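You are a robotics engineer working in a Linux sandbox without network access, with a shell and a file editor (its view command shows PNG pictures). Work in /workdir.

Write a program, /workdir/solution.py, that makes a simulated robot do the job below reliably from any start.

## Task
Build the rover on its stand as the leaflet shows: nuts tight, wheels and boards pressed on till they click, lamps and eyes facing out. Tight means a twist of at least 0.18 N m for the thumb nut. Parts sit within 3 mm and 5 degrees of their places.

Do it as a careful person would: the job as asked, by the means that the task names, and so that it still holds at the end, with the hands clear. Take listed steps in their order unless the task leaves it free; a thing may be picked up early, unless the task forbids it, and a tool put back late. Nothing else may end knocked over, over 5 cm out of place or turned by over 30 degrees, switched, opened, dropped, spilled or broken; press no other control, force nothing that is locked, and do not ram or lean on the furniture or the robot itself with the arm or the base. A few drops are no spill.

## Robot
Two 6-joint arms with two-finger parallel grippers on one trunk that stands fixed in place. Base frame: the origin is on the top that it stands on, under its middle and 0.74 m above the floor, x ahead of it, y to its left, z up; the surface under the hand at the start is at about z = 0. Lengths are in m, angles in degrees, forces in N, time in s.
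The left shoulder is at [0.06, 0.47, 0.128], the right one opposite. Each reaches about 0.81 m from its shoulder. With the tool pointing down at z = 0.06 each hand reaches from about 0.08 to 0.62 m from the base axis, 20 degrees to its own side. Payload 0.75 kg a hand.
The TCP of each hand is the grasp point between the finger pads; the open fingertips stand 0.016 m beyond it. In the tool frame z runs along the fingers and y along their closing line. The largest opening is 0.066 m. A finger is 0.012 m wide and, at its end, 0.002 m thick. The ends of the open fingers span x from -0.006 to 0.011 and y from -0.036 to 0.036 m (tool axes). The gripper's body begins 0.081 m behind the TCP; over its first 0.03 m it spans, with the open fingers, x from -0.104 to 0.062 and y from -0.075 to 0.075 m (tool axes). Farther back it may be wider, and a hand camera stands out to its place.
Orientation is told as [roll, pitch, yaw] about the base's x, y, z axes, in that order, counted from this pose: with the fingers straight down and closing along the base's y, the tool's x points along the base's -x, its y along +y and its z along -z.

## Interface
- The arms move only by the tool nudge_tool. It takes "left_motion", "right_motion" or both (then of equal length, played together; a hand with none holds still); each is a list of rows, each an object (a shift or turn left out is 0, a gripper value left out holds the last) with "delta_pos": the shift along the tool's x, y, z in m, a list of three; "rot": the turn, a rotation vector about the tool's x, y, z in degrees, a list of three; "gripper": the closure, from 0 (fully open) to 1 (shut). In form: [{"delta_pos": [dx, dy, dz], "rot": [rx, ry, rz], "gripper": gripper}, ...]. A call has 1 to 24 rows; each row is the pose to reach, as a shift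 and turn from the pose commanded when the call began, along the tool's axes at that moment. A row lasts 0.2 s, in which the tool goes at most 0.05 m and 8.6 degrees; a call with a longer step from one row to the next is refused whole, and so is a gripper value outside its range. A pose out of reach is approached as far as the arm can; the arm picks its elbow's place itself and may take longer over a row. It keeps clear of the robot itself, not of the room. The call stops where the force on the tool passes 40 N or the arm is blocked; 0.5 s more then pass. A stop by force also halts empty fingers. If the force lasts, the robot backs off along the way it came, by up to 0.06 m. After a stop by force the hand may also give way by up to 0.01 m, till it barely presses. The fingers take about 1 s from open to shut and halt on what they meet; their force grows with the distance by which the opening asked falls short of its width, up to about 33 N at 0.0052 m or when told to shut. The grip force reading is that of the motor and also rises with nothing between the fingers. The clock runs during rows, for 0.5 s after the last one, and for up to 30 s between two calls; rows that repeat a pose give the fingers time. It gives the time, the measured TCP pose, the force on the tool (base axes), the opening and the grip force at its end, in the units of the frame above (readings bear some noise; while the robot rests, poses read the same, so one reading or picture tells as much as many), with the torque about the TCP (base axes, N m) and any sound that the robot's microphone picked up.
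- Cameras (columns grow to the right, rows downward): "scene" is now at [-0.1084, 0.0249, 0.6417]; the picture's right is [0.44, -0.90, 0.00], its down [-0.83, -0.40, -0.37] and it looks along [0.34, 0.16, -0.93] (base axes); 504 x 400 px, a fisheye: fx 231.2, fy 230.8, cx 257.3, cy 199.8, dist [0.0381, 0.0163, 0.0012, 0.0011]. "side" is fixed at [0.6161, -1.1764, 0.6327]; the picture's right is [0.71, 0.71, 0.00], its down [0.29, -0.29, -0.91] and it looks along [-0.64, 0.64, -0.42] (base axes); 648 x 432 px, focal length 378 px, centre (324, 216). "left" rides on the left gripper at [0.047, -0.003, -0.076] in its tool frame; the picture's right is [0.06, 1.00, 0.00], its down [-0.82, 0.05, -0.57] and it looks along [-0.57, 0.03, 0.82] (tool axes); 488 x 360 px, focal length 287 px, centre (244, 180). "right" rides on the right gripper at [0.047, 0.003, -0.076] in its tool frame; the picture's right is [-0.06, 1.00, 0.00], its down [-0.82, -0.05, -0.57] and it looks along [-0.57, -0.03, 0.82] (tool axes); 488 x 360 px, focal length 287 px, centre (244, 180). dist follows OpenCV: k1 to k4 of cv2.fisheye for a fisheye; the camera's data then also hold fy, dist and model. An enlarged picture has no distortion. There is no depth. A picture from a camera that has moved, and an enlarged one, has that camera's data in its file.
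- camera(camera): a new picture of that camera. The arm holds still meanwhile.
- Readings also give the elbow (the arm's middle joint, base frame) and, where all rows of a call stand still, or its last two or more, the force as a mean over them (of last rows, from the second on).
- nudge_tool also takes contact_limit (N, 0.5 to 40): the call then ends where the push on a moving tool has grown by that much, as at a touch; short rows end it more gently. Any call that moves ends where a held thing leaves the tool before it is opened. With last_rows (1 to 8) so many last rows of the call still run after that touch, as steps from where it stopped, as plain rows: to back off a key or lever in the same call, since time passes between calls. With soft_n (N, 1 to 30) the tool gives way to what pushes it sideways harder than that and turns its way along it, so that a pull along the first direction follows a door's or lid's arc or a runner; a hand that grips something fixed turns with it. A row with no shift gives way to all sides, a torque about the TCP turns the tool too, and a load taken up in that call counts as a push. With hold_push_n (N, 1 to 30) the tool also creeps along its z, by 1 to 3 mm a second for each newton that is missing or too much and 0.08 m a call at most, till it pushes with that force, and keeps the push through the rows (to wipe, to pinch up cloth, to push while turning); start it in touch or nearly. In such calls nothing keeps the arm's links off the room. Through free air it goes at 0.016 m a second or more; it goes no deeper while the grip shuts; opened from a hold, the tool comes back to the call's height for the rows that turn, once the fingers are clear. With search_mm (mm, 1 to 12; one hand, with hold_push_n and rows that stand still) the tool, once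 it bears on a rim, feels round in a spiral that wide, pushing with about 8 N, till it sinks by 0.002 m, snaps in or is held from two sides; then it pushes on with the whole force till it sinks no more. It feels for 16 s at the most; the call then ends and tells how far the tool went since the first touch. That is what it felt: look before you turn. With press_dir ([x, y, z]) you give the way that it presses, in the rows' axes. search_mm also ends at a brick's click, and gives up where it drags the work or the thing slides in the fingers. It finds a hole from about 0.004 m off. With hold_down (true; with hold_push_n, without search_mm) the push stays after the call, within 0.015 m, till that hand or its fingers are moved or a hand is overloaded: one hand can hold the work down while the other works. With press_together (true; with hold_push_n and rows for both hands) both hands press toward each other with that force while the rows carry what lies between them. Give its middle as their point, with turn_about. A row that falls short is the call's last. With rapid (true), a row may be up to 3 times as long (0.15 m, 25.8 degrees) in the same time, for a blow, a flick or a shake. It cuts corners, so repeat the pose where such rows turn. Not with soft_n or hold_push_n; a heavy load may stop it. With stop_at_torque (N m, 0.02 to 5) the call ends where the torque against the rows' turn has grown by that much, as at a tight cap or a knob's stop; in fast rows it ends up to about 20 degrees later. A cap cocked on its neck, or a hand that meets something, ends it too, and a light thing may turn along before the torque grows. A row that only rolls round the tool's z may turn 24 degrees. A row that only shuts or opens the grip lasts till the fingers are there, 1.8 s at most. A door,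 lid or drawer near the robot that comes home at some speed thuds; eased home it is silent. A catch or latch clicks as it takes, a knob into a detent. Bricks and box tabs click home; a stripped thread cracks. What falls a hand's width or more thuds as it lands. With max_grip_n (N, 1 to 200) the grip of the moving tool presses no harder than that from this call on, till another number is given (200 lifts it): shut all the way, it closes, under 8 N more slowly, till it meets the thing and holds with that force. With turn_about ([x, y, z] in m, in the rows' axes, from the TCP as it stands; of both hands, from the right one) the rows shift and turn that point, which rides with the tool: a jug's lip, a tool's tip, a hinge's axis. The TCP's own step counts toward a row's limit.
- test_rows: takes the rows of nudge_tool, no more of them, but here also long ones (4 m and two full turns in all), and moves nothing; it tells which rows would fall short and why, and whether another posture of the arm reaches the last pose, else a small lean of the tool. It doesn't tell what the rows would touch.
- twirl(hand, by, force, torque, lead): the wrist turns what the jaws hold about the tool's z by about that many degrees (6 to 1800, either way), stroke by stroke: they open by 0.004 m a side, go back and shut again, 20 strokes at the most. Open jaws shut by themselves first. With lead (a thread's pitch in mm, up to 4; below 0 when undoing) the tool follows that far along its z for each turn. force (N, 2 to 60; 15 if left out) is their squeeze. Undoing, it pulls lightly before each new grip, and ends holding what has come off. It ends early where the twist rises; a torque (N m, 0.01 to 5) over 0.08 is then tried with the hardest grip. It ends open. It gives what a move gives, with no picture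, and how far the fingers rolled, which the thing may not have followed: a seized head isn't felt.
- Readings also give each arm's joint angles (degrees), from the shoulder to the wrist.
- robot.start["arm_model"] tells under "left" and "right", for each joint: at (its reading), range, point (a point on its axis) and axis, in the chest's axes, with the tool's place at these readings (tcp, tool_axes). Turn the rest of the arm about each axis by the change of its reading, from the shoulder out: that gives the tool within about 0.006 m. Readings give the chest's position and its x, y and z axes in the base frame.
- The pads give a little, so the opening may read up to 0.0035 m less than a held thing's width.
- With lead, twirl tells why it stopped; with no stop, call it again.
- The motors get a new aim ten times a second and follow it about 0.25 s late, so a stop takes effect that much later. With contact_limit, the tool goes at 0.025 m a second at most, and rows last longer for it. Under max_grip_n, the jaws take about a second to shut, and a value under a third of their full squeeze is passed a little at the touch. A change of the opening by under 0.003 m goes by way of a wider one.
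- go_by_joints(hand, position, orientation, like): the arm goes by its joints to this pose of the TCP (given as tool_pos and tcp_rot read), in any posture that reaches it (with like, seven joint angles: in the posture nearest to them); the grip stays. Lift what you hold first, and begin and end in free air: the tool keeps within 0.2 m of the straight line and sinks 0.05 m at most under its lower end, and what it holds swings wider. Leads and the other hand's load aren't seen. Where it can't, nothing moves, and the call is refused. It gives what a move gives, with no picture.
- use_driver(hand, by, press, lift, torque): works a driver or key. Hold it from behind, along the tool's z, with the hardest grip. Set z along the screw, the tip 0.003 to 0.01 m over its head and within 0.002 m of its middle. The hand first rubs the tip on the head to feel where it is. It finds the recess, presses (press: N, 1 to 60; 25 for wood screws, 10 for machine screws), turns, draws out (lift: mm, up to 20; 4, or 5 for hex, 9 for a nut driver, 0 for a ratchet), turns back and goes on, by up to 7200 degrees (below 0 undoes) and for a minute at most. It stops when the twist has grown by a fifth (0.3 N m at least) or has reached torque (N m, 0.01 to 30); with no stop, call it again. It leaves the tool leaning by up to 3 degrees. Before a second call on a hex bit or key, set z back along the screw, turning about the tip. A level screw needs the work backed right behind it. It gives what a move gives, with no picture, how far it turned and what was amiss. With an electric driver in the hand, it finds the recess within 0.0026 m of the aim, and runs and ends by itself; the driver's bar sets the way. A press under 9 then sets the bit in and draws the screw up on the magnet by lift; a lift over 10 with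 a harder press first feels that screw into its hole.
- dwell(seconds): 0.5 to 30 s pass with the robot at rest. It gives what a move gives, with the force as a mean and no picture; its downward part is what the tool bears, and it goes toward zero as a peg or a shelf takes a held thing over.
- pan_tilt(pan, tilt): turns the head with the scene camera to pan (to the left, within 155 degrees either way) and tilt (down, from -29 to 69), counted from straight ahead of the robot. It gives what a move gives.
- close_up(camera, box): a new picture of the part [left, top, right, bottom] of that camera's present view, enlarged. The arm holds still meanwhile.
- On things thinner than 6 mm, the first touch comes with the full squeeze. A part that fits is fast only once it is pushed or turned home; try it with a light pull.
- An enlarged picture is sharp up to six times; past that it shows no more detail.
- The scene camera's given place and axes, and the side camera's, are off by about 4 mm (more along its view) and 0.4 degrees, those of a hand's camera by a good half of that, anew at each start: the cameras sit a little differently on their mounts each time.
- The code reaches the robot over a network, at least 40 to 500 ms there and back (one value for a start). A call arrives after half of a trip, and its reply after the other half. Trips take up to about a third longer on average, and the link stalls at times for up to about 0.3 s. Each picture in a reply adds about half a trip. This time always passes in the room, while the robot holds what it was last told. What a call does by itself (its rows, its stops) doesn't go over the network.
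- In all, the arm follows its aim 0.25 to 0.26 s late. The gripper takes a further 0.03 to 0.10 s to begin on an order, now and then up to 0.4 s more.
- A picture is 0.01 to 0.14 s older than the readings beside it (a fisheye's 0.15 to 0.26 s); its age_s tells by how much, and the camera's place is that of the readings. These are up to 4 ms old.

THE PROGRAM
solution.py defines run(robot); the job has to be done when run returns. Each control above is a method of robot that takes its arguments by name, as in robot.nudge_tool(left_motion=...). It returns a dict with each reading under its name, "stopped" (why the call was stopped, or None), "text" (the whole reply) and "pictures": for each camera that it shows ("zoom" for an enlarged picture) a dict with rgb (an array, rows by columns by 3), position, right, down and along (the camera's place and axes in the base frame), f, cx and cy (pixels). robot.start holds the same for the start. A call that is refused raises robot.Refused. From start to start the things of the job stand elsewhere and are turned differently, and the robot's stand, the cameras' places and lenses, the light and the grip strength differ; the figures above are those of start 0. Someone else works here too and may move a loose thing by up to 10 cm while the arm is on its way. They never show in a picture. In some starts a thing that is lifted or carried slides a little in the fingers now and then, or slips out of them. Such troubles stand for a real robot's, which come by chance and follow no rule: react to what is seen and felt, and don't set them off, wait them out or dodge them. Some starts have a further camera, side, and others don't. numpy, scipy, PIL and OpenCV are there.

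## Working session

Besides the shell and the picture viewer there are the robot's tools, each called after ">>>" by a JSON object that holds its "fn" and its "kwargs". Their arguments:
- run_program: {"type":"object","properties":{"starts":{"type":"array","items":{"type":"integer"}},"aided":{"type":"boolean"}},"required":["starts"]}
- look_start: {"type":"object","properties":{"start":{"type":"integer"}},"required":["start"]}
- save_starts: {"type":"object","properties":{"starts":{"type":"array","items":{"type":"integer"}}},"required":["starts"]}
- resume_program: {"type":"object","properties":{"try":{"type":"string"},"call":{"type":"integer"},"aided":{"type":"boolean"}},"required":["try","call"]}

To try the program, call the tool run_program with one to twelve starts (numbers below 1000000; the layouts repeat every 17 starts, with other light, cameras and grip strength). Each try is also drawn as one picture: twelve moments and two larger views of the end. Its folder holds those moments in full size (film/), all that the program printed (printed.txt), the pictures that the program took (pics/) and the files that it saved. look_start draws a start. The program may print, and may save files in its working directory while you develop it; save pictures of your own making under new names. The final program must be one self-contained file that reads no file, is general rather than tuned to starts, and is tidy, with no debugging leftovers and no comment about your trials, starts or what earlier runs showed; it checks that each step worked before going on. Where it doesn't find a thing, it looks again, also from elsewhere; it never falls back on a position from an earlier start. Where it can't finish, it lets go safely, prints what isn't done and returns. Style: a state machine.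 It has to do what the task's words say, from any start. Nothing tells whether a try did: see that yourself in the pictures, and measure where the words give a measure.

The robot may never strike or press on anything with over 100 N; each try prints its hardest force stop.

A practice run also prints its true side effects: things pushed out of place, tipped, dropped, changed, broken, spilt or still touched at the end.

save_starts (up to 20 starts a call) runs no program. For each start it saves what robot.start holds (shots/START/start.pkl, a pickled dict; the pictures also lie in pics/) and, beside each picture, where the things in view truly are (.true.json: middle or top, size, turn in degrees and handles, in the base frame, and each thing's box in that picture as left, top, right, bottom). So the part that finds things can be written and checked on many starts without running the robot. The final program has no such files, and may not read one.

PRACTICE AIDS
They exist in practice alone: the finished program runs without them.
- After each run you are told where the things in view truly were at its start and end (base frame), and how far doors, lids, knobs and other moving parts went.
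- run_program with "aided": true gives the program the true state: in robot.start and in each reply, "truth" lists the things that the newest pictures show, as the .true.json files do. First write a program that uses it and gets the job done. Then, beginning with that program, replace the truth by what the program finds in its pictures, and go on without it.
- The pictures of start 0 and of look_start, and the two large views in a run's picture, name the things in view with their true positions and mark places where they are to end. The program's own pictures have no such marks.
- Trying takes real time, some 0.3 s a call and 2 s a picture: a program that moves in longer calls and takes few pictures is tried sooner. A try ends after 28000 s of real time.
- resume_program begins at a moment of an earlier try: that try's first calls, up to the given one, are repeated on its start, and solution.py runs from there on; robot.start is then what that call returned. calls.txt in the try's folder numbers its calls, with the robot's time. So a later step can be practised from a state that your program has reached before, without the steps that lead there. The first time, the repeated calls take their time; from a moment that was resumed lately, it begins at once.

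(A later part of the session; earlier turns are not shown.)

```bash
cd /workdir; cat src/g_leaflet.py src/h_planner.py; cat dev/harness.py dev/falltest.py
```

```text
# ---------------------------------------------------------------- the leaflet

@dataclass
class Grip:
    """A way to hold a part: the pads meet it at `point`, `width` apart, with the hand turned
    by `yaw`, leaning sideways by `bank`, and the fingertips `depth` beyond the point. Grips of low `cost` are
    preferred; `back_cost` is added when the hand is turned half round, so that its camera sees the other side."""

    point: tuple
    yaw: float
    width: float
    depth: float
    cost: float = 0.0
    back_cost: float = 0.0
    bank: float = 0.0


@dataclass(eq=False)
class Step:
    """`part` goes to `seat` on `base`, along `way` in the base's axes. It first meets its
    lead-in `entry` before it is home; `finish` names the state that takes it from there."""

    part: str
    base: str
    seat: np.ndarray
    entry: float
    grips: tuple
    finish: str = 'lower'
    likes: tuple = (np.eye(4),)  # turns that leave the part as it is
    way: tuple = (0, 0, -1)
    presses: tuple = (5, 9, 13)  # how far beyond home the hand aims, which sets the force

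    @property
    def is_round(self):
        return len(self.likes) > 2


EIGHTHS = tuple(turn(z=angle) for angle in range(0, 360, 45))
SPACER_LIKES = EIGHTHS + tuple(pivot(SPACER.middle, (180, 0, 0)) @ like for like in EIGHTHS)
WHEEL_LIKES = tuple(turn(y=angle) for angle in range(0, 360, 30))
MOTOR_GRIPS = (Grip((-1, 0, 16), 0, 18.8, 4.5), Grip((-0.15, 0, 14), 90, 63.5, 4.5, 6))
WHEEL_GRIPS = tuple(Grip((0, 0, 0), 90, 59.6, 9, bank=bank) for bank in (0, 15, -15, 30, -30))
SPACER_GRIPS = tuple(Grip((0, 0, 20), yaw, 15.9, 7) for yaw in (0, 45, 90, 135))
BATTERY_GRIPS = (Grip((0, 0, 20), 90, 57.4, 5), Grip((0, 0, 26), 0, 33.6, 2.5, 3))
NUT_GRIPS = (Grip((-0.8, 0, 10), 0, 25.2, 4),)
COMPUTER_GRIPS = (Grip((0, 0, 8), 0, 29.6, 2.5), Grip((0, 0, 6), 90, 59.6, 3.5, 3))
GREEN_BOARD_GRIPS = (Grip((0, 0, 5), 0, 29.6, 3), Grip((0, 0, 6), 90, 60, 3, 3))
SMALL_BOARD_GRIPS = (Grip((0, 0, 6), 0, 21.7, 3.5), Grip((0, 0, 6), 90, 15.7, 3.5, 3))
BAR_GRIPS = (Grip((-1.5, 0, 13), 0, 51.6, 4, back_cost=1.5), Grip((0, 0, 13), 90, 6.3, 4, 3))
FINDER_GRIPS = (Grip((0, 0, 14), 0, 43.8, 5), Grip((-3.5, 12, 18), 90, 15, 3, 3))

LEAFLET = (
    Step('chassis', 'stand', shift(z=31), 8, (Grip((-8, 0, 12), 0, 41, 6),)),
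    Step('right motor', 'chassis', shift(9, -30, 3), 15.2, MOTOR_GRIPS),
    Step('left motor', 'chassis', shift(9, 30, 3), 15.2, MOTOR_GRIPS),
    Step('right wheel', 'right motor', shift(-21, -27, 11.2), 7.3, WHEEL_GRIPS, 'press',
         WHEEL_LIKES, (0, 1, 0), (1.5, 3, 4.5)),
    Step('left wheel', 'left motor', shift(-21, 27, 11.2) @ turn(z=180), 7.3, WHEEL_GRIPS, 'press',
         WHEEL_LIKES, (0, -1, 0), (1.5, 3, 4.5)),
    Step('rear spacer', 'chassis', shift(54, 0, 3), 48, SPACER_GRIPS, likes=SPACER_LIKES),
    Step('front spacer', 'chassis', shift(-54, 0, 3), 48, SPACER_GRIPS, likes=SPACER_LIKES),
    Step('battery', 'chassis', shift(z=3), 15.2, BATTERY_GRIPS, likes=EIGHTHS[::4]),
    Step('deck', 'chassis', shift(z=37.6), 13.5, (Grip((-5, 0, 4), 0, 59.8, 5),)),
    Step('rear nut', 'chassis', shift(54, 0, 40.6), 11, NUT_GRIPS, 'screw', EIGHTHS),
    Step('front nut', 'chassis', shift(-54, 0, 40.6), 11, NUT_GRIPS, 'screw', EIGHTHS),
    Step('computer', 'deck', shift(z=3.4), 5.4, COMPUTER_GRIPS, 'press'),
    Step('green board', 'computer', shift(-0.3, 0, 11), 4.3, GREEN_BOARD_GRIPS, 'press'),
    Step('purple board', 'green board', shift(18.3, 0, 9.8), 4.9, SMALL_BOARD_GRIPS, 'press', presses=(1.5, 4, 8)),
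    Step('blue board', 'green board', shift(-17.7, 0, 9.8), 4.9, SMALL_BOARD_GRIPS, 'press', presses=(1.5, 4, 8)),
    Step('left light bar', 'deck', shift(0, 24.3, 3) @ turn(z=-90), 4.6, BAR_GRIPS),
    Step('right light bar', 'deck', shift(0, -24.3, 3) @ turn(z=90), 4.6, BAR_GRIPS),
    Step('range finder', 'deck', shift(-76, 0, 3), 6.7, FINDER_GRIPS),
)


# ---------------------------------------------------------------- planning

@dataclass
class Plan:
    """How a step is done: by which arm, with the hand at `hold` in the part's frame, after
    that frame is renamed by the turn `like`."""

    step: Step
    arm: Arm
    width: float
    hold: np.ndarray
    like: np.ndarray

    def resembles(self, other):
        return self.arm is other.arm and norm(untwist(inv(self.hold) @ other.hold)) < 10


class Planner:
    """Finds an arm and a grip that take a part to its seat, or else to a better place.
    A grip that is twice among the `failed` plans is not tried again."""

    TAKING_GAP, LEAVING_GAP = 16.0, 7.0  # how much wider than a part the fingers stand
    SPOTS = list(product((110, 170, 230), range(-240, 241, 60)))  # where a part may be set down

    def __init__(self, bench, step, arms=(), failed=()):
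        self.bench, self.step, self.part = bench, step, bench.named[step.part]
        self.arms, self.failed, self.likes, self.answers = arms, failed, step.likes, {}
        self.rests, self.least_room = self.part.shape.resting_poses(), 0.7

    def plan(self):
        """The simplest plan. In a corner, the fingers may graze what lies beside the part."""
        plan = self.direct() or next(self.detours(), None)
        self.least_room = -1.5
        return plan or self.direct() or next(self.detours(), None)

    def direct(self):
        """A plan that needs only one grip, with the hand about upright."""
        bench, step, part = self.bench, self.step, self.part
        if bench.is_entered(step):
            part.pose, self.likes = rigid(bench.seat(step)[:3, :3], part.pose[:3, 3]), step.likes[:1]
        return next(self.transfers(part.pose, [step], 32), None)

    def detours(self):
        """Plans that set the part down more upright, that lean the hand far, or that just carry it into the open."""
        pose, here, loose = self.part.pose, self.part.middle[:2], not self.bench.is_entered(self.step)
        if loose:
            relays = [self.setting_down(self.bench.packed(self.part)), *self.relays(self.better_rests(pose), [here, *self.SPOTS])]
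            yield from self.transfers(pose, relays, 55 if self.askew(pose) > 25 else 32)
        yield from self.transfers(pose, [self.step], 55)
        if loose and self.askew(pose) > 25:
            rests = [rest for rest in self.rests if any(dot(rest[2, :3], (pose @ like)[2, :3]) > 0.7 for like in self.likes)]
            yield from self.transfers(pose, self.relays(rests, self.SPOTS), 55)

    def holds(self):
        """Each cost, width and hold. A steep hold takes the part at half height."""
        for grip, spin, tilt in product(self.step.grips, (0, 180), np.arange(-180, 180, 7.5)):
            steep = abs(tilt) > 32
            point = (*grip.point[:2], self.part.shape.middle[2]) if steep else grip.point
            for rank, depth in enumerate((grip.depth, 0, -2.5) if steep else [grip.depth]):
                hold = shift(*point) @ turn(z=grip.yaw + spin) @ turn(x=grip.bank) @ turn(y=tilt) @ shift(z=-depth)
                yield grip.cost + grip.back_cost * bool(spin) + 2 * rank, grip.width, hold

    def transfers(self, pose, steps, most_lean):
        """The plans that work for any of these steps from a pose, the easiest first."""
        def effort(hands):
            way = np.linalg.norm((hands - firsts)[:, :2, 3], axis=1)
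            return np.where(lean(hands) < most_lean, lean(hands) / 10 + np.abs(heading(hands)) / 90 + way / 100, np.inf)

        grasps = [(cost + lean(like) / 30, width, hold, like) for like, (cost, width, hold)
                  in product(self.likes, self.holds()) if lean(pose @ like @ hold) < most_lean]
        if not grasps or not steps:
            return
        costs, _, holds, likes = map(np.array, zip(*grasps))
        firsts = pose @ likes @ holds
        costs = costs + effort(firsts) + [effort(self.bench.seat(step) @ holds) for step in steps]
        order = np.unravel_index(np.argsort(costs, axis=None, kind='stable')[:np.isfinite(costs).sum()], costs.shape)
        for arm in sorted(self.arms, key=lambda arm: arm.distance(pose)):
            usable = np.ones(len(grasps), bool)
            for step, grasp in zip(*order):
                if usable[grasp]:
                    plan = Plan(steps[step], arm, *grasps[grasp][1:])
                    usable[grasp] = self.can_take(plan, firsts[grasp])
                    if usable[grasp] and self.can_put(plan):
                        usable[grasp] = self.ask(Arm.clears_body, arm, firsts[grasp])
                        if usable[grasp]:
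                            yield plan

    def can_take(self, plan, hand):
        return (sum(plan.resembles(other) for other in self.failed) < 2 and self.has_room(plan, hand)
                and all(self.ask(Arm.reaches, plan.arm, pose) for pose in (hand, shift(z=22) @ hand)))

    def can_put(self, plan):
        step, way = plan.step, self.bench.way(plan.step)
        hand = self.bench.seat(step) @ plan.hold
        hands = hand, shift(*way * -(step.entry + 4)) @ hand
        return ((step.finish != 'screw' or lean(plan.hold) < 1) and self.has_room(plan, hand)
                and all(self.ask(Arm.reaches, plan.arm, pose) for pose in hands)
                and (step is self.step or self.ask(self.helps, self.bench.seat(step)))
                and all(self.ask(Arm.clears_body, plan.arm, pose) for pose in (hands[:1] if way[2] < -0.5 else hands)))

    def ask(self, question, *about):
        """Ask a question about much the same pose only once."""
        key = question, *(tuple((a * [100, 100, 100, 2]).round().ravel()) if np.ndim(a) else a for a in about)
        if key not in self.answers:
            self.answers[key] = question(*about)
        return self.answers[key]

    def has_room(self, plan, hand):
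        return all(self.ask(self.bench.room, plan.arm, hand, min(Arm.OPEN, plan.width + gap), self.part) > self.least_room
                   for gap in (self.LEAVING_GAP, 2))

    def helps(self, pose):
        """Whether the part is more upright at a pose, or can from there be set upright or taken to its seat."""
        if self.askew(self.part.pose) > max(25, self.askew(pose) + 10):
            return True
        if self.askew(pose) > 25:
            return any(self.transfers(pose, self.relays(self.better_rests(pose), [pose[:2, 3]]), 55))
        return any(self.transfers(pose, [self.step], 32))

    def askew(self, pose):
        return min(lean(pose @ like) for like in self.likes)

    def better_rests(self, pose):
        return [rest for rest in self.rests if lean(rest) < max(25, self.askew(pose) - 45)]

    def relays(self, rests, spots):
        """The steps that set the part down on free ground, to take it anew."""
        poses = (shift(*spot, self.bench.ground(spot)) @ turn(z=angle) @ rest
                 for spot, rest, angle in product(spots, rests, range(0, 360, 45)))
        return [self.setting_down(pose) for pose in poses if self.bench.is_free(self.part, pose)]

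    def setting_down(self, pose):
        site = self.bench.site_near(pose[:3, 3])
        return replace(self.step, base=site.name, seat=inv(site.pose) @ pose, entry=8, finish='lower', way=(0, 0, -1))
# development wrapper: logs states, moves and fits; saves overlays and checkpoints for resume_program
import lib,traceback
from lib import *
G=type('G',(),dict(n=0,clock=0.,robot=None,job=None,k=0,f=None,truth=None,quiet=False))
def say(*a):
    if G.f is None: G.f=open('log.txt','a')
    print(f'{G.n:4d} {G.clock:6.0f}',*[' '.join(str(x).split()) for x in a],file=G.f,flush=True)
SKIP=('left_','right_','clock','chest','head pan','left joints','right joints','truth')
def wrapper(): return W
class Wrap:
    def __reduce__(s): return (wrapper,())
    def __getattr__(s,n):
        if n.startswith('__'): raise AttributeError(n)
        if n in('start','Refused'): return getattr(G.robot,n)
        def f(**k):
            G.n+=1
            try: r=getattr(G.robot,n)(**k)
            except G.robot.Refused as e: say('!! refused',n,e);raise
            G.clock=r.get('clock',G.clock)
            if r.get('truth'): G.truth=r['truth']
            if n not in('camera','close_up','test_rows') or 'heard' in r['text']:
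                t=[l for l in r['text'].split('\n') if l and not l.startswith(SKIP) and l!='every row is in reach']
                if t: say('  >>',n,' | '.join(t)[:600])
            return r
        return f
W=Wrap()
def hook(cls,name,after):
    old=getattr(cls,name)
    def new(self,*a,**k):
        if G.job is None: return old(self,*a,**k)
        pre=after(self,None,a,k,True);r=old(self,*a,**k);after(self,(r,pre),a,k,False);return r
    setattr(cls,name,new)
def h_locate(B,r,a,k,before):
    views,bodies,mover=a[:3]
    if before: return mover.local
    fit,first=r;J=G.job;G.k+=1;extra=''
    if G.quiet: return
    if J.todo and J.plan and bodies==[J.part]:
        P=J.part;e=untwist(inv(J.seat())@P.pose);extra=f'| seat {e.round(1)}' if norm(e[:3])<100 else ''
        if P.rides_on(J.arm.hand): extra+=f' hold {untwist(inv(J.arm.hand.pose)@P.pose@J.plan.hold).round(1)}'
    say(f'  fit#{G.k}',mover.name,untwist(inv(first)@mover.local).round(1),'m %.2f/%d'%fit.match(),extra)
    for i,v in enumerate(views):
        if not hasattr(v,'im'): v.im=gam(v.rgb);v.file=f'ov/{G.n-len(views)+1+i:04d}_{J.todo[0].part.replace(" ","-") if J.todo else "end"}_{J.state}.jpg'
    for e in fit.edges:
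        for p,b in zip(e.view.project(e.world())[0],e.misses(2.)[1]):
            cv2.circle(e.view.im,tuple((p*16).astype(int).tolist()),11,((0,255,0) if len(bodies)>1 else (0,220,255)) if b>.35 else (255,0,255),-1,cv2.LINE_AA,4)
    for v in views: cv2.imwrite(v.file,v.im[:,:,::-1] if v.camera.rides_on(B.head) else v.im[::-1,::-1,::-1],[1,92])
def h_move(A,r,a,k,before):
    if not before: say('  move',A.side[0],'to',a[0][:3,3].round(),'miss',untwist(inv(a[0])@A.hand.pose).round(1),'F',np.round(A.reply[A.side+'_ft_force']))
def h_wiggle(A,r,a,k,before):
    if before: return A.hand.pose
    say('  wiggle',a[2],'went',untwist(inv(r[1])@A.hand.pose).round(1),'F',np.round(A.reply[A.side+'_ft_force']))
def h_grip(A,r,a,k,before):
    if before: return A.hand.pose
    say('  grip',a[0],'->',round(A.opening,1),A.reply[A.side+'_finger_force'],'went',untwist(inv(r[1])@A.hand.pose).round(1))
def h_cand(B,r,a,k,before):
    G.quiet=before
    if before: return time.time()
    part,views=a[:2];keep=part.pose
    say('  candidates %.0fs'%(time.time()-r[1]),*[f'{s:.2f} {carry(p,part.shape.middle).round()} {untwist(p)[3:].round()};' for s,p in r[0][:4]])
    pickle.dump((G.job,a),open(f'raw/cand{G.n:04d}.pk','wb'))
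    im=gam(views[0].rgb)
    for (s,p),c in zip(r[0],((0,255,0),(0,220,255),(255,0,255))):
        part.pose=p;e=Edges(views[0],[part],[part],3)
        for q in e.pixels: cv2.circle(im,tuple((q*16).astype(int).tolist()),8,c,-1,cv2.LINE_AA,4)
    part.pose=keep;cv2.imwrite(f'ov/{G.n:04d}_cand.jpg',im[:,:,::-1])
hook(Bench,'candidates',h_cand)
_roll=Arm.roll
def roll(a,w,opening,**k):
    try: _roll(a,w,opening,**k)
    finally:
        J=G.job;say('  roll','%.1f'%a.joints[5],'lag',(a.aim-a.joints)[5].round(2),'axis',(carry(a.hand.pose,[2.9,0,0])-J.seat()[:3,3]).round(1),'T',a.reply[a.side+'_wrist_torque'][2],round(a.twist(),2),round(a.opening,1))
Arm.roll=roll
def _ti(s,*a):
    Exception.__init__(s,*a);say('!! trouble',type(s).__name__,*a)
Trouble.__init__=_ti
def h_refind(B,r,a,k,before):
    if not before: say("  refind",a[0].name,a[0].pose[:3,3].round(1),round(heading(a[0].pose),1))
hook(Bench,'refind',h_refind)
hook(Bench,'locate',h_locate);hook(Arm,'move',h_move);hook(Arm,'travel',h_move);hook(Arm,'wiggle',h_wiggle);hook(Arm,'grip',h_grip)
def setstate(J,s):
    J.__dict__['state']=s
    if G.job is not J: return
    say('==',s,J.todo[0].part if J.todo else '',f'{J.arm.side[0]} yaw {heading(J.part.pose@J.plan.hold):.0f}>{heading(J.seat()@J.plan.hold):.0f} tilt {lean(J.plan.hold):.0f} w {J.plan.width} {J.plan.step.finish if J.is_final() else J.seat()[:3,3].round()}' if s=='approach' else '')
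    pickle.dump(J,open(f'ck/{G.n:04d}.pkl','wb'))
    if G.stop and G.stop(J): raise SystemError('stop')
Job.state=property(lambda J:J.__dict__['state'],setstate)
_views=Bench.views
def views(B,arm,*a,**k):
    V=_views(B,arm,*a,**k)
    pickle.dump((arm.side,[(cv2.imencode('.png',v.rgb)[1],v.f,v.centre,v.camera.local) for v in V],{b.name:(b.parent and b.parent.name,b.local) for b in B.things+[arm.pads]},arm.hand.pose,arm.opening,arm.calibration.doubt(arm.joints),G.job.state,G.job.todo and G.job.todo[0].part,G.truth,arm.site and arm.site.name,arm.joints,arm.calibration.state),open(f'raw/{G.n:04d}.pkl','wb'))
    return V
Bench.views=views
SH={}
for nm,(sh,ps) in PACKING.items(): SH[nm]=sh;SH.update({k:v[0] for k,v in ps.items()})
def getshape(k): return SH.get(k)
Shape.__reduce__=lambda s:(getshape,(next((k for k,v in SH.items() if v is s),None),))
def go(robot,resume=None,prep=None,stop=None):
    G.robot=robot;G.stop=stop;t0=time.time()
    for d in('ov','ck','raw'): os.makedirs(d,exist_ok=True)
    if resume:
        J=pickle.load(open(resume,'rb'));G.n=int(resume[-8:-4]);F=Bench(W,J.arms);J.bench.stand.shape=F.stand.shape;J.bench.table.shape=F.table.shape
        fin=J.plan and J.todo and J.is_final();J.todo=[t if t.finish=='squeeze' else s for t in J.todo for s in LEAFLET if s.part==t.part]
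        if fin: J.plan.step=J.todo[0]
        for a in J.arms:
            a.hand.shape=GRIPPER_BODY
            for f,s in zip(a.fingers,(1,-1)): f.shape=finger_shape(s)
    else: J=Job(W)
    G.job=J
    try:
        if prep: prep(J)
        J.run()
    except Exception as e:
        say('!!',repr(e));G.f.write(traceback.format_exc())
        try:
            W.dwell(seconds=2);r=W.camera(camera='scene');pickle.dump((r,W.camera(camera=J.arm.side)),open('end.pkl','wb'))
        except Exception: pass
        print('FAILED',J.state,J.todo and J.todo[0].part,repr(e))
    print(f'real {time.time()-t0:.0f} left {len(J.todo)}')
# drops chosen parts from travel height and has the job bring each back to where it was packed
import harness
from lib import *
import lib
say=harness.say
def truth(J):
    from rawlib import NAMES
    key=dict(NAMES,blue='tilt',purple='radio');key=next(v for k,v in key.items() if k in J.part.name)
    return '; '.join(f"{np.multiply(t['centre'],1e3).round()} y{t['yaw']:g} t{t.get('tilt')}" for t in harness.G.truth or [] if key in t['name'])
def go(robot,names,seed,most=3000,resume=None):
    rng=np.random.default_rng(seed);bring=Job.bring;real={s.part:s for s in LEAFLET}
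    steps=[replace(real[n],base=t,seat=ps[n][1],entry=8,finish='lower',way=(0,0,-1)) for n in names for t,(_,ps) in PACKING.items() if n in ps]
    lib.LEAFLET=harness.LEAFLET=steps
    def b(J):
        if J.part.name not in J.dropped:
            J.dropped.add(J.part.name);a=J.arm;h=a.hand.pose;to=(J.bench.stand.pose-h)[:2,3];f=rng.uniform(0,.3)
            top=a.leaned(shift(*to*f,rng.uniform(70,125)-h[2,3])@h@turn(z=rng.normal(0,12)));a.travel(top,top[2,3])
            P=a.paced(a.line(a.joints,a.leaned(shift(*unit(to)*rng.uniform(10,80),15)@a.hand.pose)),20)
            a.follow(P,min(66,a.opening+12));a.grip(0);raise Stopped('test drop')
        say('TRUTH held',truth(J),'model',J.part.middle.round(),untwist(J.part.pose)[3:].round())
        return bring(J)
    Job.bring=b
    search=Job.search
    def s(J):
        try: return search(J)
        finally: say('TRUTH found',truth(J),'model',J.part.middle.round(),'h%.0f t%.0f'%(heading(J.part.pose),lean(J.part.pose)))
    Job.search=s
    def stop(J):
        if J.state=='choose' and J.setbacks>6 and J.todo:
            say('!! trouble SKIPPED',J.part.name);J.setbacks,J.failed,J.lost,J.searches=0,[],False,0;J.todo.pop(0)
        return harness.G.clock>most
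    def prep(J):
        J.reviewed=True
        if not resume: J.dropped=set()
    harness.go(robot,stop=stop,prep=prep,resume=resume)
```

```bash
cd /workdir; cat src/a_geometry.py src/b_shapes.py src/d_vision.py
```

```text
import copy
import re
from contextlib import suppress
from dataclasses import dataclass, replace
from itertools import chain, product
from operator import itemgetter

import cv2
import numpy as np
from scipy.spatial import ConvexHull
from scipy.spatial.transform import Rotation


# ---------------------------------------------------------------- geometry
# Lengths are in mm and angles in degrees; a pose is a 4 x 4 matrix.

def shift(x=0.0, y=0.0, z=0.0):
    pose = np.eye(4)
    pose[:3, 3] = x, y, z
    return pose


def turn(x=0.0, y=0.0, z=0.0):
    """The pose that turns by a rotation vector."""
    pose = np.eye(4)
    pose[:3, :3] = cv2.Rodrigues(np.radians([x, y, z]).astype(float))[0]
    return pose


def pivot(point, rotation):
    """The pose that turns by a rotation vector about a point."""
    return shift(*point) @ turn(*rotation) @ shift(*-np.asarray(point))


def twist(six):
    return shift(*six[:3]) @ turn(*six[3:])


def untwist(pose):
    return np.r_[pose[:3, 3], Rotation.from_matrix(pose[:3, :3]).as_rotvec(degrees=True)]


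def inv(pose):
    out = np.eye(4)
    out[:3, :3] = pose[:3, :3].T
    out[:3, 3] = -pose[:3, :3].T @ pose[:3, 3]
    return out


def rigid(axes, origin):
    """The pose nearest to these axes (columns) at this origin."""
    u, _, vt = np.linalg.svd(axes)
    pose = shift(*origin)
    pose[:3, :3] = u @ vt
    return pose


def carry(pose, points):
    return np.asarray(points, float) @ pose[:3, :3].T + pose[:3, 3]


def unit(vectors):
    return vectors / (np.linalg.norm(vectors, axis=-1, keepdims=True) + 1e-12)


def dot(a, b):
    return np.einsum('...i,...i->...', a, b)


def norm(vector):
    return float(np.linalg.norm(vector))


def wrap(angle, period=360.0):
    return (angle + period / 2) % period - period / 2


def heading(pose):
    return np.degrees(np.arctan2(pose[..., 1, 0], pose[..., 0, 0]))


def lean(pose):
    return np.degrees(np.arccos(np.clip(pose[..., 2, 2], -1, 1)))


# ---------------------------------------------------------------- shapes

def spread(length, spacing):
    """Places from 0 to 1, evenly along a length."""
    count = int(round(length / spacing))
    return (np.arange(count) + 0.5) / max(count, 1)


class Solid:
    """A box, or a cylinder along `axis` in that box, with rounded edges."""

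    def __init__(self, x, y, z, colour, rounding=0.0, weight=1.0, axis=None):
        self.lo, self.hi = np.sort(np.array([x, y, z], float), axis=1).T
        self.colour, self.rounding, self.weight, self.axis = colour, rounding, weight, axis

    def edges(self, spacing):
        """Rows of place in the box (0 to 1), tangent, both face normals, and a flank flag."""
        size, eye, rows = self.hi - self.lo, np.eye(3), []
        for a in range(3) if self.axis is None else [self.axis]:
            along, b, c = eye[a], eye[(a + 1) % 3], eye[(a + 2) % 3]
            if self.axis is None:
                rows += [np.r_[s * along + i * b + j * c, along, (2 * i - 1) * b, (2 * j - 1) * c, 0]
                         for i in (0, 1) for j in (0, 1) for s in spread(size[a], spacing)]
                continue
            rows += [np.r_[s * along + (b + c) / 2, side * along, b, c, 1]
                     for side in (-1, 1) for s in spread(size[a], spacing)]
            for s in spread(max(np.pi * size[(a + 1) % 3], 14 * spacing), spacing):
                out = np.cos(2 * np.pi * s) * b + np.sin(2 * np.pi * s) * c
                rows += [np.r_[i * along + (b + c + out) / 2, np.cross(along, out), out, (2 * i - 1) * along, 0]
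                         for i in (0, 1)]
        return np.array(rows).reshape(-1, 13)

    def hit(self, origin, rays):
        """Distance along each unit ray to the solid, infinite where it misses."""
        near, far = np.zeros(len(rays)), np.full(len(rays), np.inf)
        for a in range(3) if self.axis is None else [self.axis]:
            t0, t1 = (self.lo[a] - origin[a]) / rays[:, a], (self.hi[a] - origin[a]) / rays[:, a]
            near, far = np.maximum(near, np.minimum(t0, t1)), np.minimum(far, np.maximum(t0, t1))
        if self.axis is not None:
            across = [(self.axis + 1) % 3, (self.axis + 2) % 3]
            o, d = (origin - (self.lo + self.hi) / 2)[across], rays[:, across]
            a, b = dot(d, d), d @ o
            gap = b * b - a * (o @ o - (self.hi - self.lo)[across[0]] ** 2 / 4)
            root = np.sqrt(np.maximum(gap, 0))
            near = np.maximum(near, (-b - root) / a)
            far = np.where(gap > 0, np.minimum(far, (-b + root) / a), -1)
        return np.where(near < far, near, np.inf)

    def distance(self, points):
        """About how far outside each point lies."""
        beyond = np.maximum(self.lo - points, points - self.hi)
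        if self.axis is not None:
            across = [(self.axis + 1) % 3, (self.axis + 2) % 3]
            radial = np.linalg.norm((points - (self.lo + self.hi) / 2)[:, across], axis=1)
            beyond[:, across] = (radial - (self.hi - self.lo)[across[0]] / 2)[:, None]
        return beyond.max(1)


class Hull:
    """A convex solid given by its corners."""

    def __init__(self, corners, colour, weight=1.0):
        self.hull = ConvexHull(np.array(corners, float))
        self.lo, self.hi = self.hull.min_bound, self.hull.max_bound
        self.planes = np.unique(self.hull.equations.round(5), axis=0)
        self.colour, self.rounding, self.weight = colour, 0.0, weight

    def edges(self, spacing):
        hull, rows = self.hull, []
        for face, others in enumerate(hull.neighbors):
            for corner, other in enumerate(others):
                normals = hull.equations[[face, other], :3]
                if other > face and dot(*normals) < 0.95:
                    a, b = hull.points[np.delete(hull.simplices[face], corner)]
                    rows += [np.r_[(a + s * (b - a) - self.lo) / (self.hi - self.lo), unit(b - a), normals.ravel(), 0]
                             for s in spread(norm(b - a), spacing)]
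        return np.array(rows).reshape(-1, 13)

    def hit(self, origin, rays):
        slope = rays @ self.planes[:, :3].T + 1e-12
        t = -(self.planes[:, :3] @ origin + self.planes[:, 3]) / slope
        near, far = np.where(slope < 0, t, 0).max(1), np.where(slope > 0, t, np.inf).min(1)
        return np.where(np.maximum(near, 0) < far, near, np.inf)

    def distance(self, points):
        return (points @ self.planes[:, :3].T + self.planes[:, 3]).max(1)


class Shape:
    """A thing made of solids, with points spread along their edges."""

    def __init__(self, *solids, spacing=2.0):
        self.solids, self.spacing = solids, spacing
        self.lo = np.min([s.lo for s in solids], axis=0)
        self.hi = np.max([s.hi for s in solids], axis=0)
        self.middle, self.size = (self.lo + self.hi) / 2, norm(self.hi - self.lo)
        parts = [s.edges(spacing if s.weight else 4 * spacing) for s in solids]
        self.owner = np.repeat(np.arange(len(solids)), [len(p) for p in parts])
        rows = np.vstack(parts)
        self.place, self.tangent, self.face1, self.face2 = np.split(rows[:, :12], 4, axis=1)
        self.flank = rows[:, 12] > 0
        lo, hi = (np.array([getattr(s, end) for s in solids])[self.owner] for end in ('lo', 'hi'))
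        self.corner = lo + self.place * (hi - lo)
        self.radius = dot(hi - lo, np.abs(self.face1)) / 2 * self.flank
        self.rounding = np.array([s.rounding for s in solids])[self.owner] * ~self.flank
        self.weight = np.array([s.weight for s in solids])[self.owner]

    def box(self):
        return np.array([[x, y, z] for x in (self.lo[0], self.hi[0]) for y in (self.lo[1], self.hi[1])
                         for z in (self.lo[2], self.hi[2])])

    def lowest(self, pose):
        return carry(pose, self.corner)[:, 2].min()

    def resting_poses(self):
        """The ways to lie on level ground with the middle over the origin, upright first."""
        planes, poses = ConvexHull(self.corner - self.middle).equations, []
        for down in np.array([[0, 0, -1], [0, 0, 1], [1, 0, 0], [-1, 0, 0], [0, 1, 0], [0, -1, 0]]):
            for _ in range(4):
                *down, depth = planes[np.argmin(planes[:, :3] @ down / planes[:, 3])]
            tilt = Rotation.align_vectors([[0, 0, -1]], [down])[0].as_rotvec(degrees=True)
            poses.append(shift(z=-depth) @ turn(*tilt) @ shift(*-self.middle))
        return poses

    def distance(self, points, most):
        """How far the nearest of the points lies outside, up to `most`."""
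        points = points[np.all((points > self.lo - most) & (points < self.hi + most), axis=1)]
        return min(solid.distance(points).min(initial=most) for solid in self.solids) if len(points) else most

    def gap(self, other, pose, most=5.0):
        """The room between this shape and another that has `pose` in this one's frame."""
        corners = carry(pose, other.box())
        if np.any(corners.min(0) > self.hi + most) or np.any(corners.max(0) < self.lo - most):
            return most
        return min(self.distance(carry(pose, other.corner), most), other.distance(carry(inv(pose), self.corner), most))

    def outline(self, eye):
        """For each edge point as seen from `eye`: its sharp and its rounded place, the way
        out of the solid across the line of sight, and how well it can be measured."""
        sight = unit(self.corner - eye)
        across = np.cross(self.tangent, sight)
        out, both = unit(across), self.face1 + self.face2
        cos1, cos2 = -dot(self.face1, sight), -dot(self.face2, sight)
        crease = (np.minimum(cos1, cos2) > 0) & ~self.flank
        out *= np.where(self.flank | (dot(out, both) > 0), 1, -1)[:, None]
        sharp = self.corner + out * self.radius[:, None]
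        bulge = np.where(crease[:, None], both * 0.707, out)
        point = sharp + self.rounding[:, None] * (bulge - both)
        weight = self.weight * np.where(crease, 0.5 / (1 + (self.rounding / 0.4) ** 2), 1)
        weight = weight * np.linalg.norm(across, axis=1) * (self.flank | (np.maximum(cos1, cos2) > 0))
        return sharp, point, out, weight


class Body:
    """A frame in the tree of poses, with a shape or without."""

    def __init__(self, name, parent=None, local=None, shape=None):
        self.name, self.parent, self.shape = name, parent, shape
        self.local = np.eye(4) if local is None else local

    @property
    def pose(self):
        return self.local if self.parent is None else self.parent.pose @ self.local

    @pose.setter
    def pose(self, pose):
        pose = pose if self.parent is None else inv(self.parent.pose) @ pose
        self.local = rigid(pose[:3, :3], pose[:3, 3])

    @property
    def middle(self):
        return carry(self.pose, self.shape.middle)

    @property
    def corners(self):
        return carry(self.pose, self.shape.box())

    def attach(self, parent):
        pose, self.parent = self.pose, parent
        self.pose = pose

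    def rides_on(self, other):
        return self is other or (self.parent is not None and self.parent.rides_on(other))


# ---------------------------------------------------------------- vision

class View:
    """A pinhole picture taken by `camera`, which is a Body, as are the `fingers` in front of it."""

    def __init__(self, picture, camera, fingers=()):
        self.rgb, self.f, self.camera, self.fingers = picture['rgb'], picture['f'], camera, fingers
        self.centre = np.array([picture['cx'], picture['cy']]) - 0.5
        self.smooth = cv2.GaussianBlur(self.rgb.astype(np.float32), (0, 0), 0.8)

    def fixed(self):
        """A copy that stays where it is when the hand moves on."""
        view = copy.copy(self)
        view.camera, *view.fingers = (Body(body.name, None, body.pose, body.shape) for body in (self.camera, *self.fingers))
        return view

    def project(self, points):
        seen = carry(inv(self.camera.pose), points)
        depth = np.maximum(seen[..., 2:], 1.0)
        return self.f * seen[..., :2] / depth + self.centre, seen

    def contains(self, pixels, margin):
        return np.all((pixels > margin) & (pixels < np.array(self.rgb.shape[1::-1]) - 1 - margin), axis=-1)

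    def sample(self, pixels, image=None):
        return cv2.remap(self.smooth if image is None else image, pixels.astype(np.float32), None,
                         cv2.INTER_LINEAR, borderMode=cv2.BORDER_REPLICATE)


def cast(scene, origin, rays):
    """The nearest solid along each ray: distance, body index, solid index and colour."""
    depth = np.full(len(rays), np.inf)
    which, solid_of = np.full(len(rays), -1), np.full(len(rays), -1)
    colour = np.full((len(rays), 3), np.nan)
    for index, body in enumerate(scene):
        back = inv(body.pose)
        eye, way = carry(back, origin), rays @ back[:3, :3].T + 1e-9
        near = np.flatnonzero(Solid(*zip(body.shape.lo, body.shape.hi), None).hit(eye, way) < depth)
        if not len(near):
            continue
        hits = np.array([solid.hit(eye, way[near]) for solid in body.shape.solids])
        first, distance = hits.argmin(0), hits.min(0)
        closer = distance < depth[near]
        near, first = near[closer], first[closer]
        depth[near], which[near], solid_of[near] = distance[closer], index, first
        colour[near] = np.array([solid.colour for solid in body.shape.solids], float)[first]
    return depth, which, solid_of, colour


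class Edges:
    """The edge points of `bodies` that a view should show, and the edges found near them."""

    def __init__(self, view, bodies, scene, gap=5.0):
        self.view, self.bodies = view, bodies
        eye, scene, rows = view.camera.pose[:3, 3], [*scene, *view.fingers], []
        for index, body in enumerate(bodies):
            shape, pose = body.shape, body.pose
            sharp, point, out, weight = shape.outline(carry(inv(pose), eye))
            pixels, seen = view.project(carry(pose, point))
            share = np.minimum(1, shape.spacing * view.f / np.maximum(seen[:, 2], 1) / gap)
            chosen = (np.arange(len(point)) * 0.618034) % 1 < share
            k = np.flatnonzero(chosen & (weight > 0.03) & (seen[:, 2] > 20) & view.contains(pixels, 3))
            rows.append(np.c_[point[k], carry(pose, sharp[k]), out[k] @ pose[:3, :3].T,
                              shape.tangent[k] @ pose[:3, :3].T, weight[k], k, shape.owner[k],
                              np.full(len(k), index), np.full(len(k), scene.index(body))])
        rows = np.vstack(rows)
        sharp, out, owner, own = rows[:, 3:6], rows[:, 6:9], rows[:, 14], rows[:, 16]
        distance = np.linalg.norm(sharp - eye, axis=1)
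        aside = np.maximum(0.2, 0.9 * distance / view.f)
        rays = unit(np.vstack([sharp - out * aside[:, None], sharp + out * aside[:, None]]) - eye)
        depth, which, solid, colour = (np.stack(np.split(a, 2)) for a in cast(scene, eye, rays))
        mine = (which == own) & (solid == owner)
        depth = np.minimum(depth, 1e4)
        hidden = (~mine & (depth < distance - 1.0 - 4 * aside)).any(0)
        step = np.nan_to_num(colour[1] - colour[0])
        alike = (colour[0] == colour[1]).all(1)
        seam = alike & ~mine.all(0) & (np.abs(depth[0] - depth[1]) < 1.0 + 4 * aside)
        keep = mine.any(0) & ~hidden & ~seam
        rows, step, alike = rows[keep], step[keep], alike[keep]
        self.points, self.index, self.body = rows[:, :3], rows[:, 13].astype(int), rows[:, 15].astype(int)
        self.clear = np.linalg.norm(step, axis=1) > 45
        self.step = unit(step)
        self.weight = rows[:, 12] * np.where(self.clear, 1.0, np.where(alike, 0.3, 0.5))
        self.pixels, seen = view.project(self.world())
        along = unit(view.project(self.world() + 0.1 * rows[:, 9:12])[0] - self.pixels)
        outward = view.project(self.world() + 0.1 * rows[:, 6:9])[0] - self.pixels
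        self.normal = along[:, ::-1] * [1, -1]
        self.normal *= np.sign(dot(self.normal, outward))[:, None]
        self.along, self.scale = along, view.f / seen[:, 2]

    def __len__(self):
        return len(self.points)

    def world(self):
        poses = np.array([body.pose for body in self.bodies])[self.body]
        return np.einsum('nij,nj->ni', poses[:, :3, :3], self.points) + poses[:, :3, 3]

    def contrast(self, slope, level):
        """How much a colour slope across each edge point is like the one expected there."""
        size = np.linalg.norm(slope, axis=-1)
        agree = dot(slope, self.step[:, None]) / (size + 1e-6)
        size = size * np.where(self.clear[:, None], np.clip(0.4 + agree, 0.05, 1), 1)
        ratio = (size / (3.0 + 0.045 * level)) ** 2
        return size, ratio / (1 + ratio)

    def seek(self, reach):
        """Keep the best few edges within `reach` pixels of each point, along its normal."""
        steps = np.arange(-reach - 2, reach + 3)
        line = self.pixels[:, None] + steps[None, :, None] * self.normal[:, None]
        profile = sum(self.view.sample(line + s * self.along[:, None]) for s in (-1.5, 0, 1.5)) / 3
        size, strength = self.contrast((profile[:, 2:] - profile[:, :-2]) / 2, profile[:, 1:-1].mean(-1))
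        before, here, after = size[:, :-2], size[:, 1:-1], size[:, 2:]
        around = cv2.dilate(size.astype(np.float32), np.ones((1, 7), np.uint8))[:, 1:-1]
        peaks = strength[:, 1:-1] * ((here > before) & (here >= after)) * here / (around + 1e-6)
        peaks *= self.view.contains(line[:, 2:-2], 1)
        place = steps[2:-2] + np.clip((after - before) / (2 * (2 * here - before - after) + 1e-6), -0.5, 0.5)
        best = np.argsort(-peaks, axis=1)[:, :4]
        self.found, self.strength = (np.take_along_axis(a, best, axis=1) for a in (place, peaks))

    def misses(self, width):
        """Each point's distance to its likeliest edge in pixels, and the belief in that edge."""
        pixels, seen = self.view.project(self.world())
        miss = self.found - dot(pixels - self.pixels, self.normal)[:, None]
        width = np.maximum(width, 0.2 * self.scale)[:, None]
        belief = self.strength / (1 + (miss / width) ** 2) ** 2
        best = belief.argmax(1)[:, None]
        return np.take_along_axis(miss, best, 1)[:, 0], np.take_along_axis(belief, best, 1)[:, 0], seen

    def slopes(self, seen):
        """How each point moves across its edge in the picture as it moves in the room."""
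        across = np.c_[self.normal, -dot(self.normal, seen[:, :2]) / seen[:, 2]] * self.view.f / seen[:, 2:]
        return across @ self.view.camera.pose[:3, :3].T

    def trust(self, belief, width, worth):
        return self.weight * belief / ((0.6 ** 2 + (0.25 * self.scale) ** 2) / worth + (0.3 * width) ** 2)

    def slide(self, reach):
        """The shift of all points within `reach` pixels that meets most edges, and its score."""
        pitch = max(1.5, reach / 14)
        image = cv2.GaussianBlur(self.view.smooth, (0, 0), 0.6 * pitch)
        grid = np.arange(-reach, reach + 0.1, pitch)
        shifts = np.stack(np.meshgrid(grid, grid), axis=-1).reshape(-1, 2)
        at, half = (self.pixels[:, None] + shifts).astype(np.float32), 0.6 * pitch * self.normal[:, None]
        outer, inner = self.view.sample(at + half, image), self.view.sample(at - half, image)
        strength = self.contrast((outer - inner) / 3, (outer[..., 1] + inner[..., 1]) / 2)[1]
        score = self.weight @ strength / self.weight.sum() * (1 - 0.1 * dot(shifts, shifts) / reach ** 2)
        return shifts[score.argmax()], score.max()


class Fit:
    """Moves the bodies in `free` till the edges of `bodies` lie on those in the views.

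    `free` gives each movable body's doubt along and about its own axes. `reaches` are the
    search ranges of the rounds in pixels; `slide` is that of a first rough shift."""

    MOST_POINTS = 50  # points on one edge share their errors, so many are worth no more than this

    def __init__(self, views, bodies, scene, free, reaches=(10, 4), slide=0):
        self.free = list(free)
        self.first = [body.local for body in self.free]
        self.stiffness = 1 / np.maximum(np.concatenate([free[body] for body in self.free]), 1e-4) ** 2
        for count, reach in enumerate(reaches):
            self.edges = [edges for edges in (Edges(view, bodies, scene) for view in views) if len(edges)]
            for edges in self.edges:
                if slide and not count:
                    sparse = Edges(edges.view, bodies, scene, gap=max(5, len(edges) / 40))
                    edges.pixels = edges.pixels + (sparse if len(sparse) else edges).slide(slide)[0]
                edges.seek(reach)
            if slide and not count:
                self.step(None)
            for width in np.geomspace(reach * 0.7, max(1.0, reach / 6), 6):
                self.step(width)

    def step(self, width):
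        gone = np.concatenate([untwist(inv(first) @ body.local) for body, first in zip(self.free, self.first)])
        normal, pull = np.diag(self.stiffness), -self.stiffness * gone
        worth = 1 / (1 + sum(edges.weight.sum() for edges in self.edges) / self.MOST_POINTS)
        for edges in self.edges:
            miss, belief, seen = edges.misses(width or 1)
            if width is None:
                miss, belief = dot(edges.pixels - edges.view.project(edges.world())[0], edges.normal), 0.01
            rows, trust = self.jacobian(edges, seen), edges.trust(belief, width or 10, worth)
            normal, pull = normal + rows.T @ (rows * trust[:, None]), pull + rows.T @ (trust * miss)
        self.covariance = np.linalg.inv(normal)
        for body, change in zip(self.free, (self.covariance @ pull).reshape(-1, 6)):
            body.local = body.local @ twist(change)

    def jacobian(self, edges, seen):
        slope, points, columns = edges.slopes(seen), edges.world(), []
        for body in self.free:
            sign = np.array([b.rides_on(body) for b in edges.bodies], float) - edges.view.camera.rides_on(body)
            pose = body.pose
            local = slope @ pose[:3, :3] * sign[edges.body, None]
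            columns += [local, np.radians(np.cross(carry(inv(pose), points), local))]
        return np.hstack(columns)

    def match(self, bodies=None):
        """The share of the bodies' edge points that lie on edges, and how many were in sight."""
        met = total = 0.0
        for edges in self.edges:
            weight = edges.weight * np.array([bodies is None or body in bodies for body in edges.bodies])[edges.body]
            met, total = met + weight @ np.minimum(1, 2 * edges.misses(2.0)[1]), total + weight.sum()
        return met / max(total, 1e-6), total
```

```bash
cd /workdir; for s in 40 41 42 43 46 47 48; do echo == $s; grep -E "TRUTH found|SKIPPED" runs/032_start$s/log.txt | cut -c1-170; done
```

```text
== 40
  56     80 TRUTH found [ 77. 322. 21.] y129 t90 model [ 73. 328. 20.] h-180 t90
  88    146 TRUTH found [ 70. 255. 21.] y99 t90 model [ 66. 259. 21.] h-179 t89
 334    476 TRUTH found [ 28. 210. 21.] y-88 t0; [ 52. 164. 11.] y179 t90 model [ 49. 167. 12.] h-1 t90
 383    557 TRUTH found [ 29. 210. 21.] y-88 t0; [ 52. 164. 11.] y179 t90 model [ 48. 167. 12.] h-91 t90
 562    799 TRUTH found [ 218. -285. 15.] y-9 t90; [ 218. -208. 15.] y-15 t90 model [ 216. -203. 15.] h-15 t0
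 650    906 TRUTH found [ 53. -301. 24.] y-111 t0 model [ 51. -297. 23.] h-21 t0
 738   1035 TRUTH found [187. 221. 41.] y-82 t1 model [182. 225. 40.] h8 t1
== 41
  77    146 TRUTH found [ 44. 187. 19.] y-55 t0 model [ 97. 148. 19.] h-2 t1
 124    257 TRUTH found [ 44. 187. 19.] y-55 t0 model [ 97. 148. 19.] h-2 t1
 163    374 TRUTH found [ 44. 187. 19.] y-55 t0 model [ 97. 148. 19.] h-2 t1
 204    508 TRUTH found [ 44. 187. 19.] y-55 t0 model [ 97. 148. 19.] h-2 t1
 243    623 TRUTH found [ 44. 187. 19.] y-55 t0 model [ 97. 148. 19.] h-2 t1
 284    747 TRUTH found [ 44. 187. 19.] y-55 t0 model [ 97. 148. 19.] h-2 t1
 287    768 !! trouble SKIPPED battery
 309    799 TRUTH found [ 46. 229. 11.] y-94 t0; [ 52. 144. 11.] y-116 t0 model [ 40. 232. 11.] h22 t0
 369    883 TRUTH found [ 85. 135. 16.] y133 t153; [ 53. 143. 11.] y-115 t0 model [ 47. 145. 11.] h-157 t0
== 42
  56     73 TRUTH found [109. 265. 33.] y-44 t90 model [110. 267. 33.] h125 t90
 256    268 TRUTH found [ 156. -205. 12.] y-90 t0 model [ 157. -204. 11.] h-1 t3
 340    362 TRUTH found [ 36. -230. 13.] y177 t0; [ 38. -309. 18.] y-173 t0 model [ 38. -307. 17.] h7 t1
 432    468 TRUTH found [ 34. 200. 11.] y-125 t90; [ 18. 182. 21.] y-96 t0 model [ 35. 200. 11.] h142 t90
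 556    646 TRUTH found [203. 238. 40.] y-88 t1 model [205. 238. 40.] h2 t1
 854   1064 !! trouble SKIPPED chassis
== 43
  56     71 TRUTH found [ 69. 276. 21.] y112 t90 model [ 70. 276. 21.] h1 t89
 249    313 TRUTH found [ 53. 190. 11.] y-69 t0; [ 69. 172. 11.] y-70 t0 model [ 70. 171. 11.] h4 t0
 315    397 TRUTH found [ 50. 191. 16.] y-76 t90; [ 86. 161. 16.] y2 t90 model [ 56. 191. 16.] h15 t90
 385    506 TRUTH found [ 62. 183. 11.] y-65 t0; [ 86. 161. 16.] y2 t90 model [ 68. 183. 11.] h3 t0
 405    550 TRUTH found [ 62. 183. 11.] y-65 t0; [ 86. 161. 16.] y2 t90 model [ 68. 183. 11.] h3 t0
 495    666 TRUTH found  model [ 146. -253. 12.] h9 t1
 573    764 TRUTH found [ 41. -202. 13.] y173 t0; [ 17. -313. 13.] y176 t0 model [ 41. -202. 12.] h-7 t1
 650    870 TRUTH found [178. 186. 19.] y-91 t0 model [187. 139. 10.] h-0 t1
 671    918 TRUTH found [178. 186. 19.] y-91 t0 model [179. 187. 19.] h-1 t0
== 46
  56     81 TRUTH found [ 30. 228. 21.] y-85 t0; [ 92. 108. 7.] y-172 t90 model [ 88. 110. 8.] h-172 t90
 198    303 TRUTH found  model [ 161. -176. 15.] h-4 t180
 473    705 !! trouble SKIPPED green board
 531    775 TRUTH found [ 36. -240. 13.] y176 t0; [ 54. -281. 13.] y178 t0 model [ 50. -279. 13.] h-2 t1
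 619    884 TRUTH found [ 138. -331. 18.] y-5 t171; [ 234. -370. 34.] y-4 t90 model [ 134. -329. 18.] h-57 t84
 778   1010 TRUTH found [ 147. -260. 22.] y-2 t163; [ 234. -370. 34.] y-4 t90 model [ 142. -257. 24.] h-145 t76
 927   1256 TRUTH found [190. 300. 40.] y-83 t0 model [187. 302. 39.] h7 t0
== 47
  72    113 TRUTH found [ 76. 168. 14.] y-104 t31; [ 52. 161. 11.] y-86 t0 model [ 79. 164. 11.] h-18 t0
 454    521 !! trouble SKIPPED front nut
 501    583 TRUTH found  model [ 101. -140. 6.] h-13 t0
 579    676 TRUTH found [ 42. -186. 16.] y175 t9; [ 9. -311. 13.] y176 t0 model [ 45. -190. 13.] h-8 t0
 658    773 TRUTH found [ 218. -285. 15.] y-4 t90; [ 223. -219. 15.] y-3 t90 model [ 224. -223. 15.] h-3 t1
 740    879 TRUTH found [173. 141. 19.] y-82 t0 model [175. 138. 18.] h7 t1
== 48
  57     90 TRUTH found [ 59. 261. 19.] y-94 t0 model [ 56. 263. 19.] h-4 t1
 145    221 TRUTH found  model [ 85. -208. 11.] h15 t0
 231    339 TRUTH found [ 77. -219. 12.] y113 t90 model [ 75. -216. 11.] h102 t90
 411    595 TRUTH found [ 216. -227. 15.] y-4 t90; [ 215. -192. 15.] y6 t90 model [ 214. -224. 15.] h-4 t0
 499    747 TRUTH found [ 59. 220. 11.] y-95 t0; [ 85. 141. 16.] y-22 t90 model [ 79. 150. 23.] h-112 t90
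1195   1382 !! trouble SKIPPED rear nut
```

```bash
cd /workdir; python3 tools/b.py 032_start41 35 165 2>/dev/null | grep -v "fit#" | cut -c1-260 | head -60; ls runs/032_start41/ov | grep cand | head
```

```text
35 grip 0 -> .0 18.6
35 !! trouble Stopped test drop
35 == retreat battery 
37 grip 6.0 -> 5.8 .1
38 mv z149 [-.2 -.5 -1.5] F [0 -1 -6]
39 mv z190 [.8 -1.8 1.2] F [3 -2 -3]
46 frame tray [7.3 3.5 0 0 0 0] m.56/367
46 refind frame tray [167.2 285.2 0] -1.8
46 == choose battery 
46 == search battery 
48 candidates 48s .67 [39 189 19] [0 -1 -145]; .45 [31 179 52] [16 11 -144]; .27 [39 172 35] [-90 5 -4]; .26 [56 175 21] [72 65 65];
51 mv z88 [-.8 -.8 .8] F [0 0 4]
53 left hand [-.2 .4 -.2 -.2 0 0] m.53/650
54 mv z88 [.3 -1.1 .6] F [0 -1 4]
56 left hand [-.1 .2 .1 -.1 0 0] m.58/642
56 candidates 51s .27 [14 181 53] [0 0 -2]; .25 [47 177 33] [0 -1 -145]; .23 [37 212 19] [0 0 -56]; .15 [20 178 19] [0 0 -2];
56 m.29/271 d[0 0 0 0 0 .1] 
59 mv z115 [-.3 .4 -1.2] F [2 8 -3]
61 left hand [0 0 -.1 -.1 -.1 0] m.48/595
62 mv z115 [-.8 -1 0] F [0 -8 0]
64 left hand [.1 .3 -.3 0 0 0] m.51/624
64 candidates 22s .32 [42 172 52] [0 0 88]; .24 [20 161 53] [0 0 -2]; .19 [22 166 27] [-14 8 88]; .18 [43 209 21] [-50 -93 93];
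64 m.36/305 d[0 0 0 0 0 -.2] 
67 mv z92 [-.6 1.2 -1.3] F [0 7 -1]
69 left hand [-.1 -.1 -.2 0 .1 0] m.49/557
70 mv z92 [-.3 .3 -.4] F [-1 -8 0]
72 left hand [0 .3 .2 0 -.1 0] m.50/611
72 candidates 23s .22 [16 160 55] [-90 2 -1]; .21 [45 185 19] [0 0 20]; .19 [25 155 35] [90 -2 -2]; .17 [19 166 19] [0 0 -49];
72 m.32/251 d[0 0 0 0 0 0] 
75 mv z88 [-.3 -.2 .4] F [0 -1 3]
77 left hand [4.8 -.8 3.3 .1 -.4 .1] m.37/415
77 !! trouble SiteLost the hand does not see what it should
77 TRUTH found [44 187 19] y-55 t0 model [97 148 19] h-2 t1
77 == retreat battery 
79 grip 66.0 -> 65.9 .1
80 mv z113 [-.2 1.7 -.7] F [0 -1 -6]
81 mv z190 [-.3 .6 -1.2] F [0 0 -5]
88 frame tray [7.3 3.5 0 0 0 0] m.57/367
88 refind frame tray [167.2 285.2 0] -1.8
88 == choose battery 
88 == search battery 
92 candidates 64s .72 [39 189 19] [0 0 35]; .50 [32 180 53] [3 1 36]; .33 [53 181 33] [1 -1 -95]; .27 [32 168 33] [1 -1 -59];
95 mv z88 [-1.9 .4 -.1] F [-1 0 4]
97 left hand [.1 -.2 .4 0 0 0] m.54/653
98 mv z88 [1 -.4 -.7] F [0 0 4]
100 left hand [-.1 0 0 0 0 0] m.59/629
100 candidates 16s .26 [46 178 33] [0 0 32]; .23 [37 213 19] [0 0 -55]; .20 [14 181 53] [-3 -180 0]; .17 [28 175 19] [0 0 -43];
100 m.29/319 d[0 0 0 0 0 -.1] 
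103 mv z109 [.4 1.5 -.1] F [1 6 -2]
105 left hand [.1 -.2 .1 0 0 0] m.48/600
106 mv z109 [1.6 1.6 .7] F [0 -8 1]
108 left hand [-.3 .4 0 0 .1 0] m.51/616
108 candidates 16s .24 [38 169 34] [2 2 87]; .21 [18 168 67] [-2 -91 0]; .19 [45 211 21] [-46 -97 97]; .17 [28 205 47] [-58 75 58];
108 m.27/302 d[.1 0 0 0 0 .1] 
111 mv z88 [.7 2.2 -2.2] F [0 0 3]
113 left hand [.3 0 0 0 0 -.1] m.39/510
114 mv z88 [.9 .1 -2] F [1 -3 3]
116 left hand [.1 .1 -.4 0 -.1 0] m.40/520
116 candidates 23s .33 [31 181 33] [1 0 -55]; .21 [32 190 53] [7 180 0]; .16 [38 196 19] [-8 -180 0]; .13 [38 166 21] [-46 97 -97];
116 m.34/305 d[0 0 0 0 0 0] 
0048_cand.jpg
0056_cand.jpg
0064_cand.jpg
0072_cand.jpg
0092_cand.jpg
0100_cand.jpg
0108_cand.jpg
0116_cand.jpg
0124_cand.jpg
0131_cand.jpg
```

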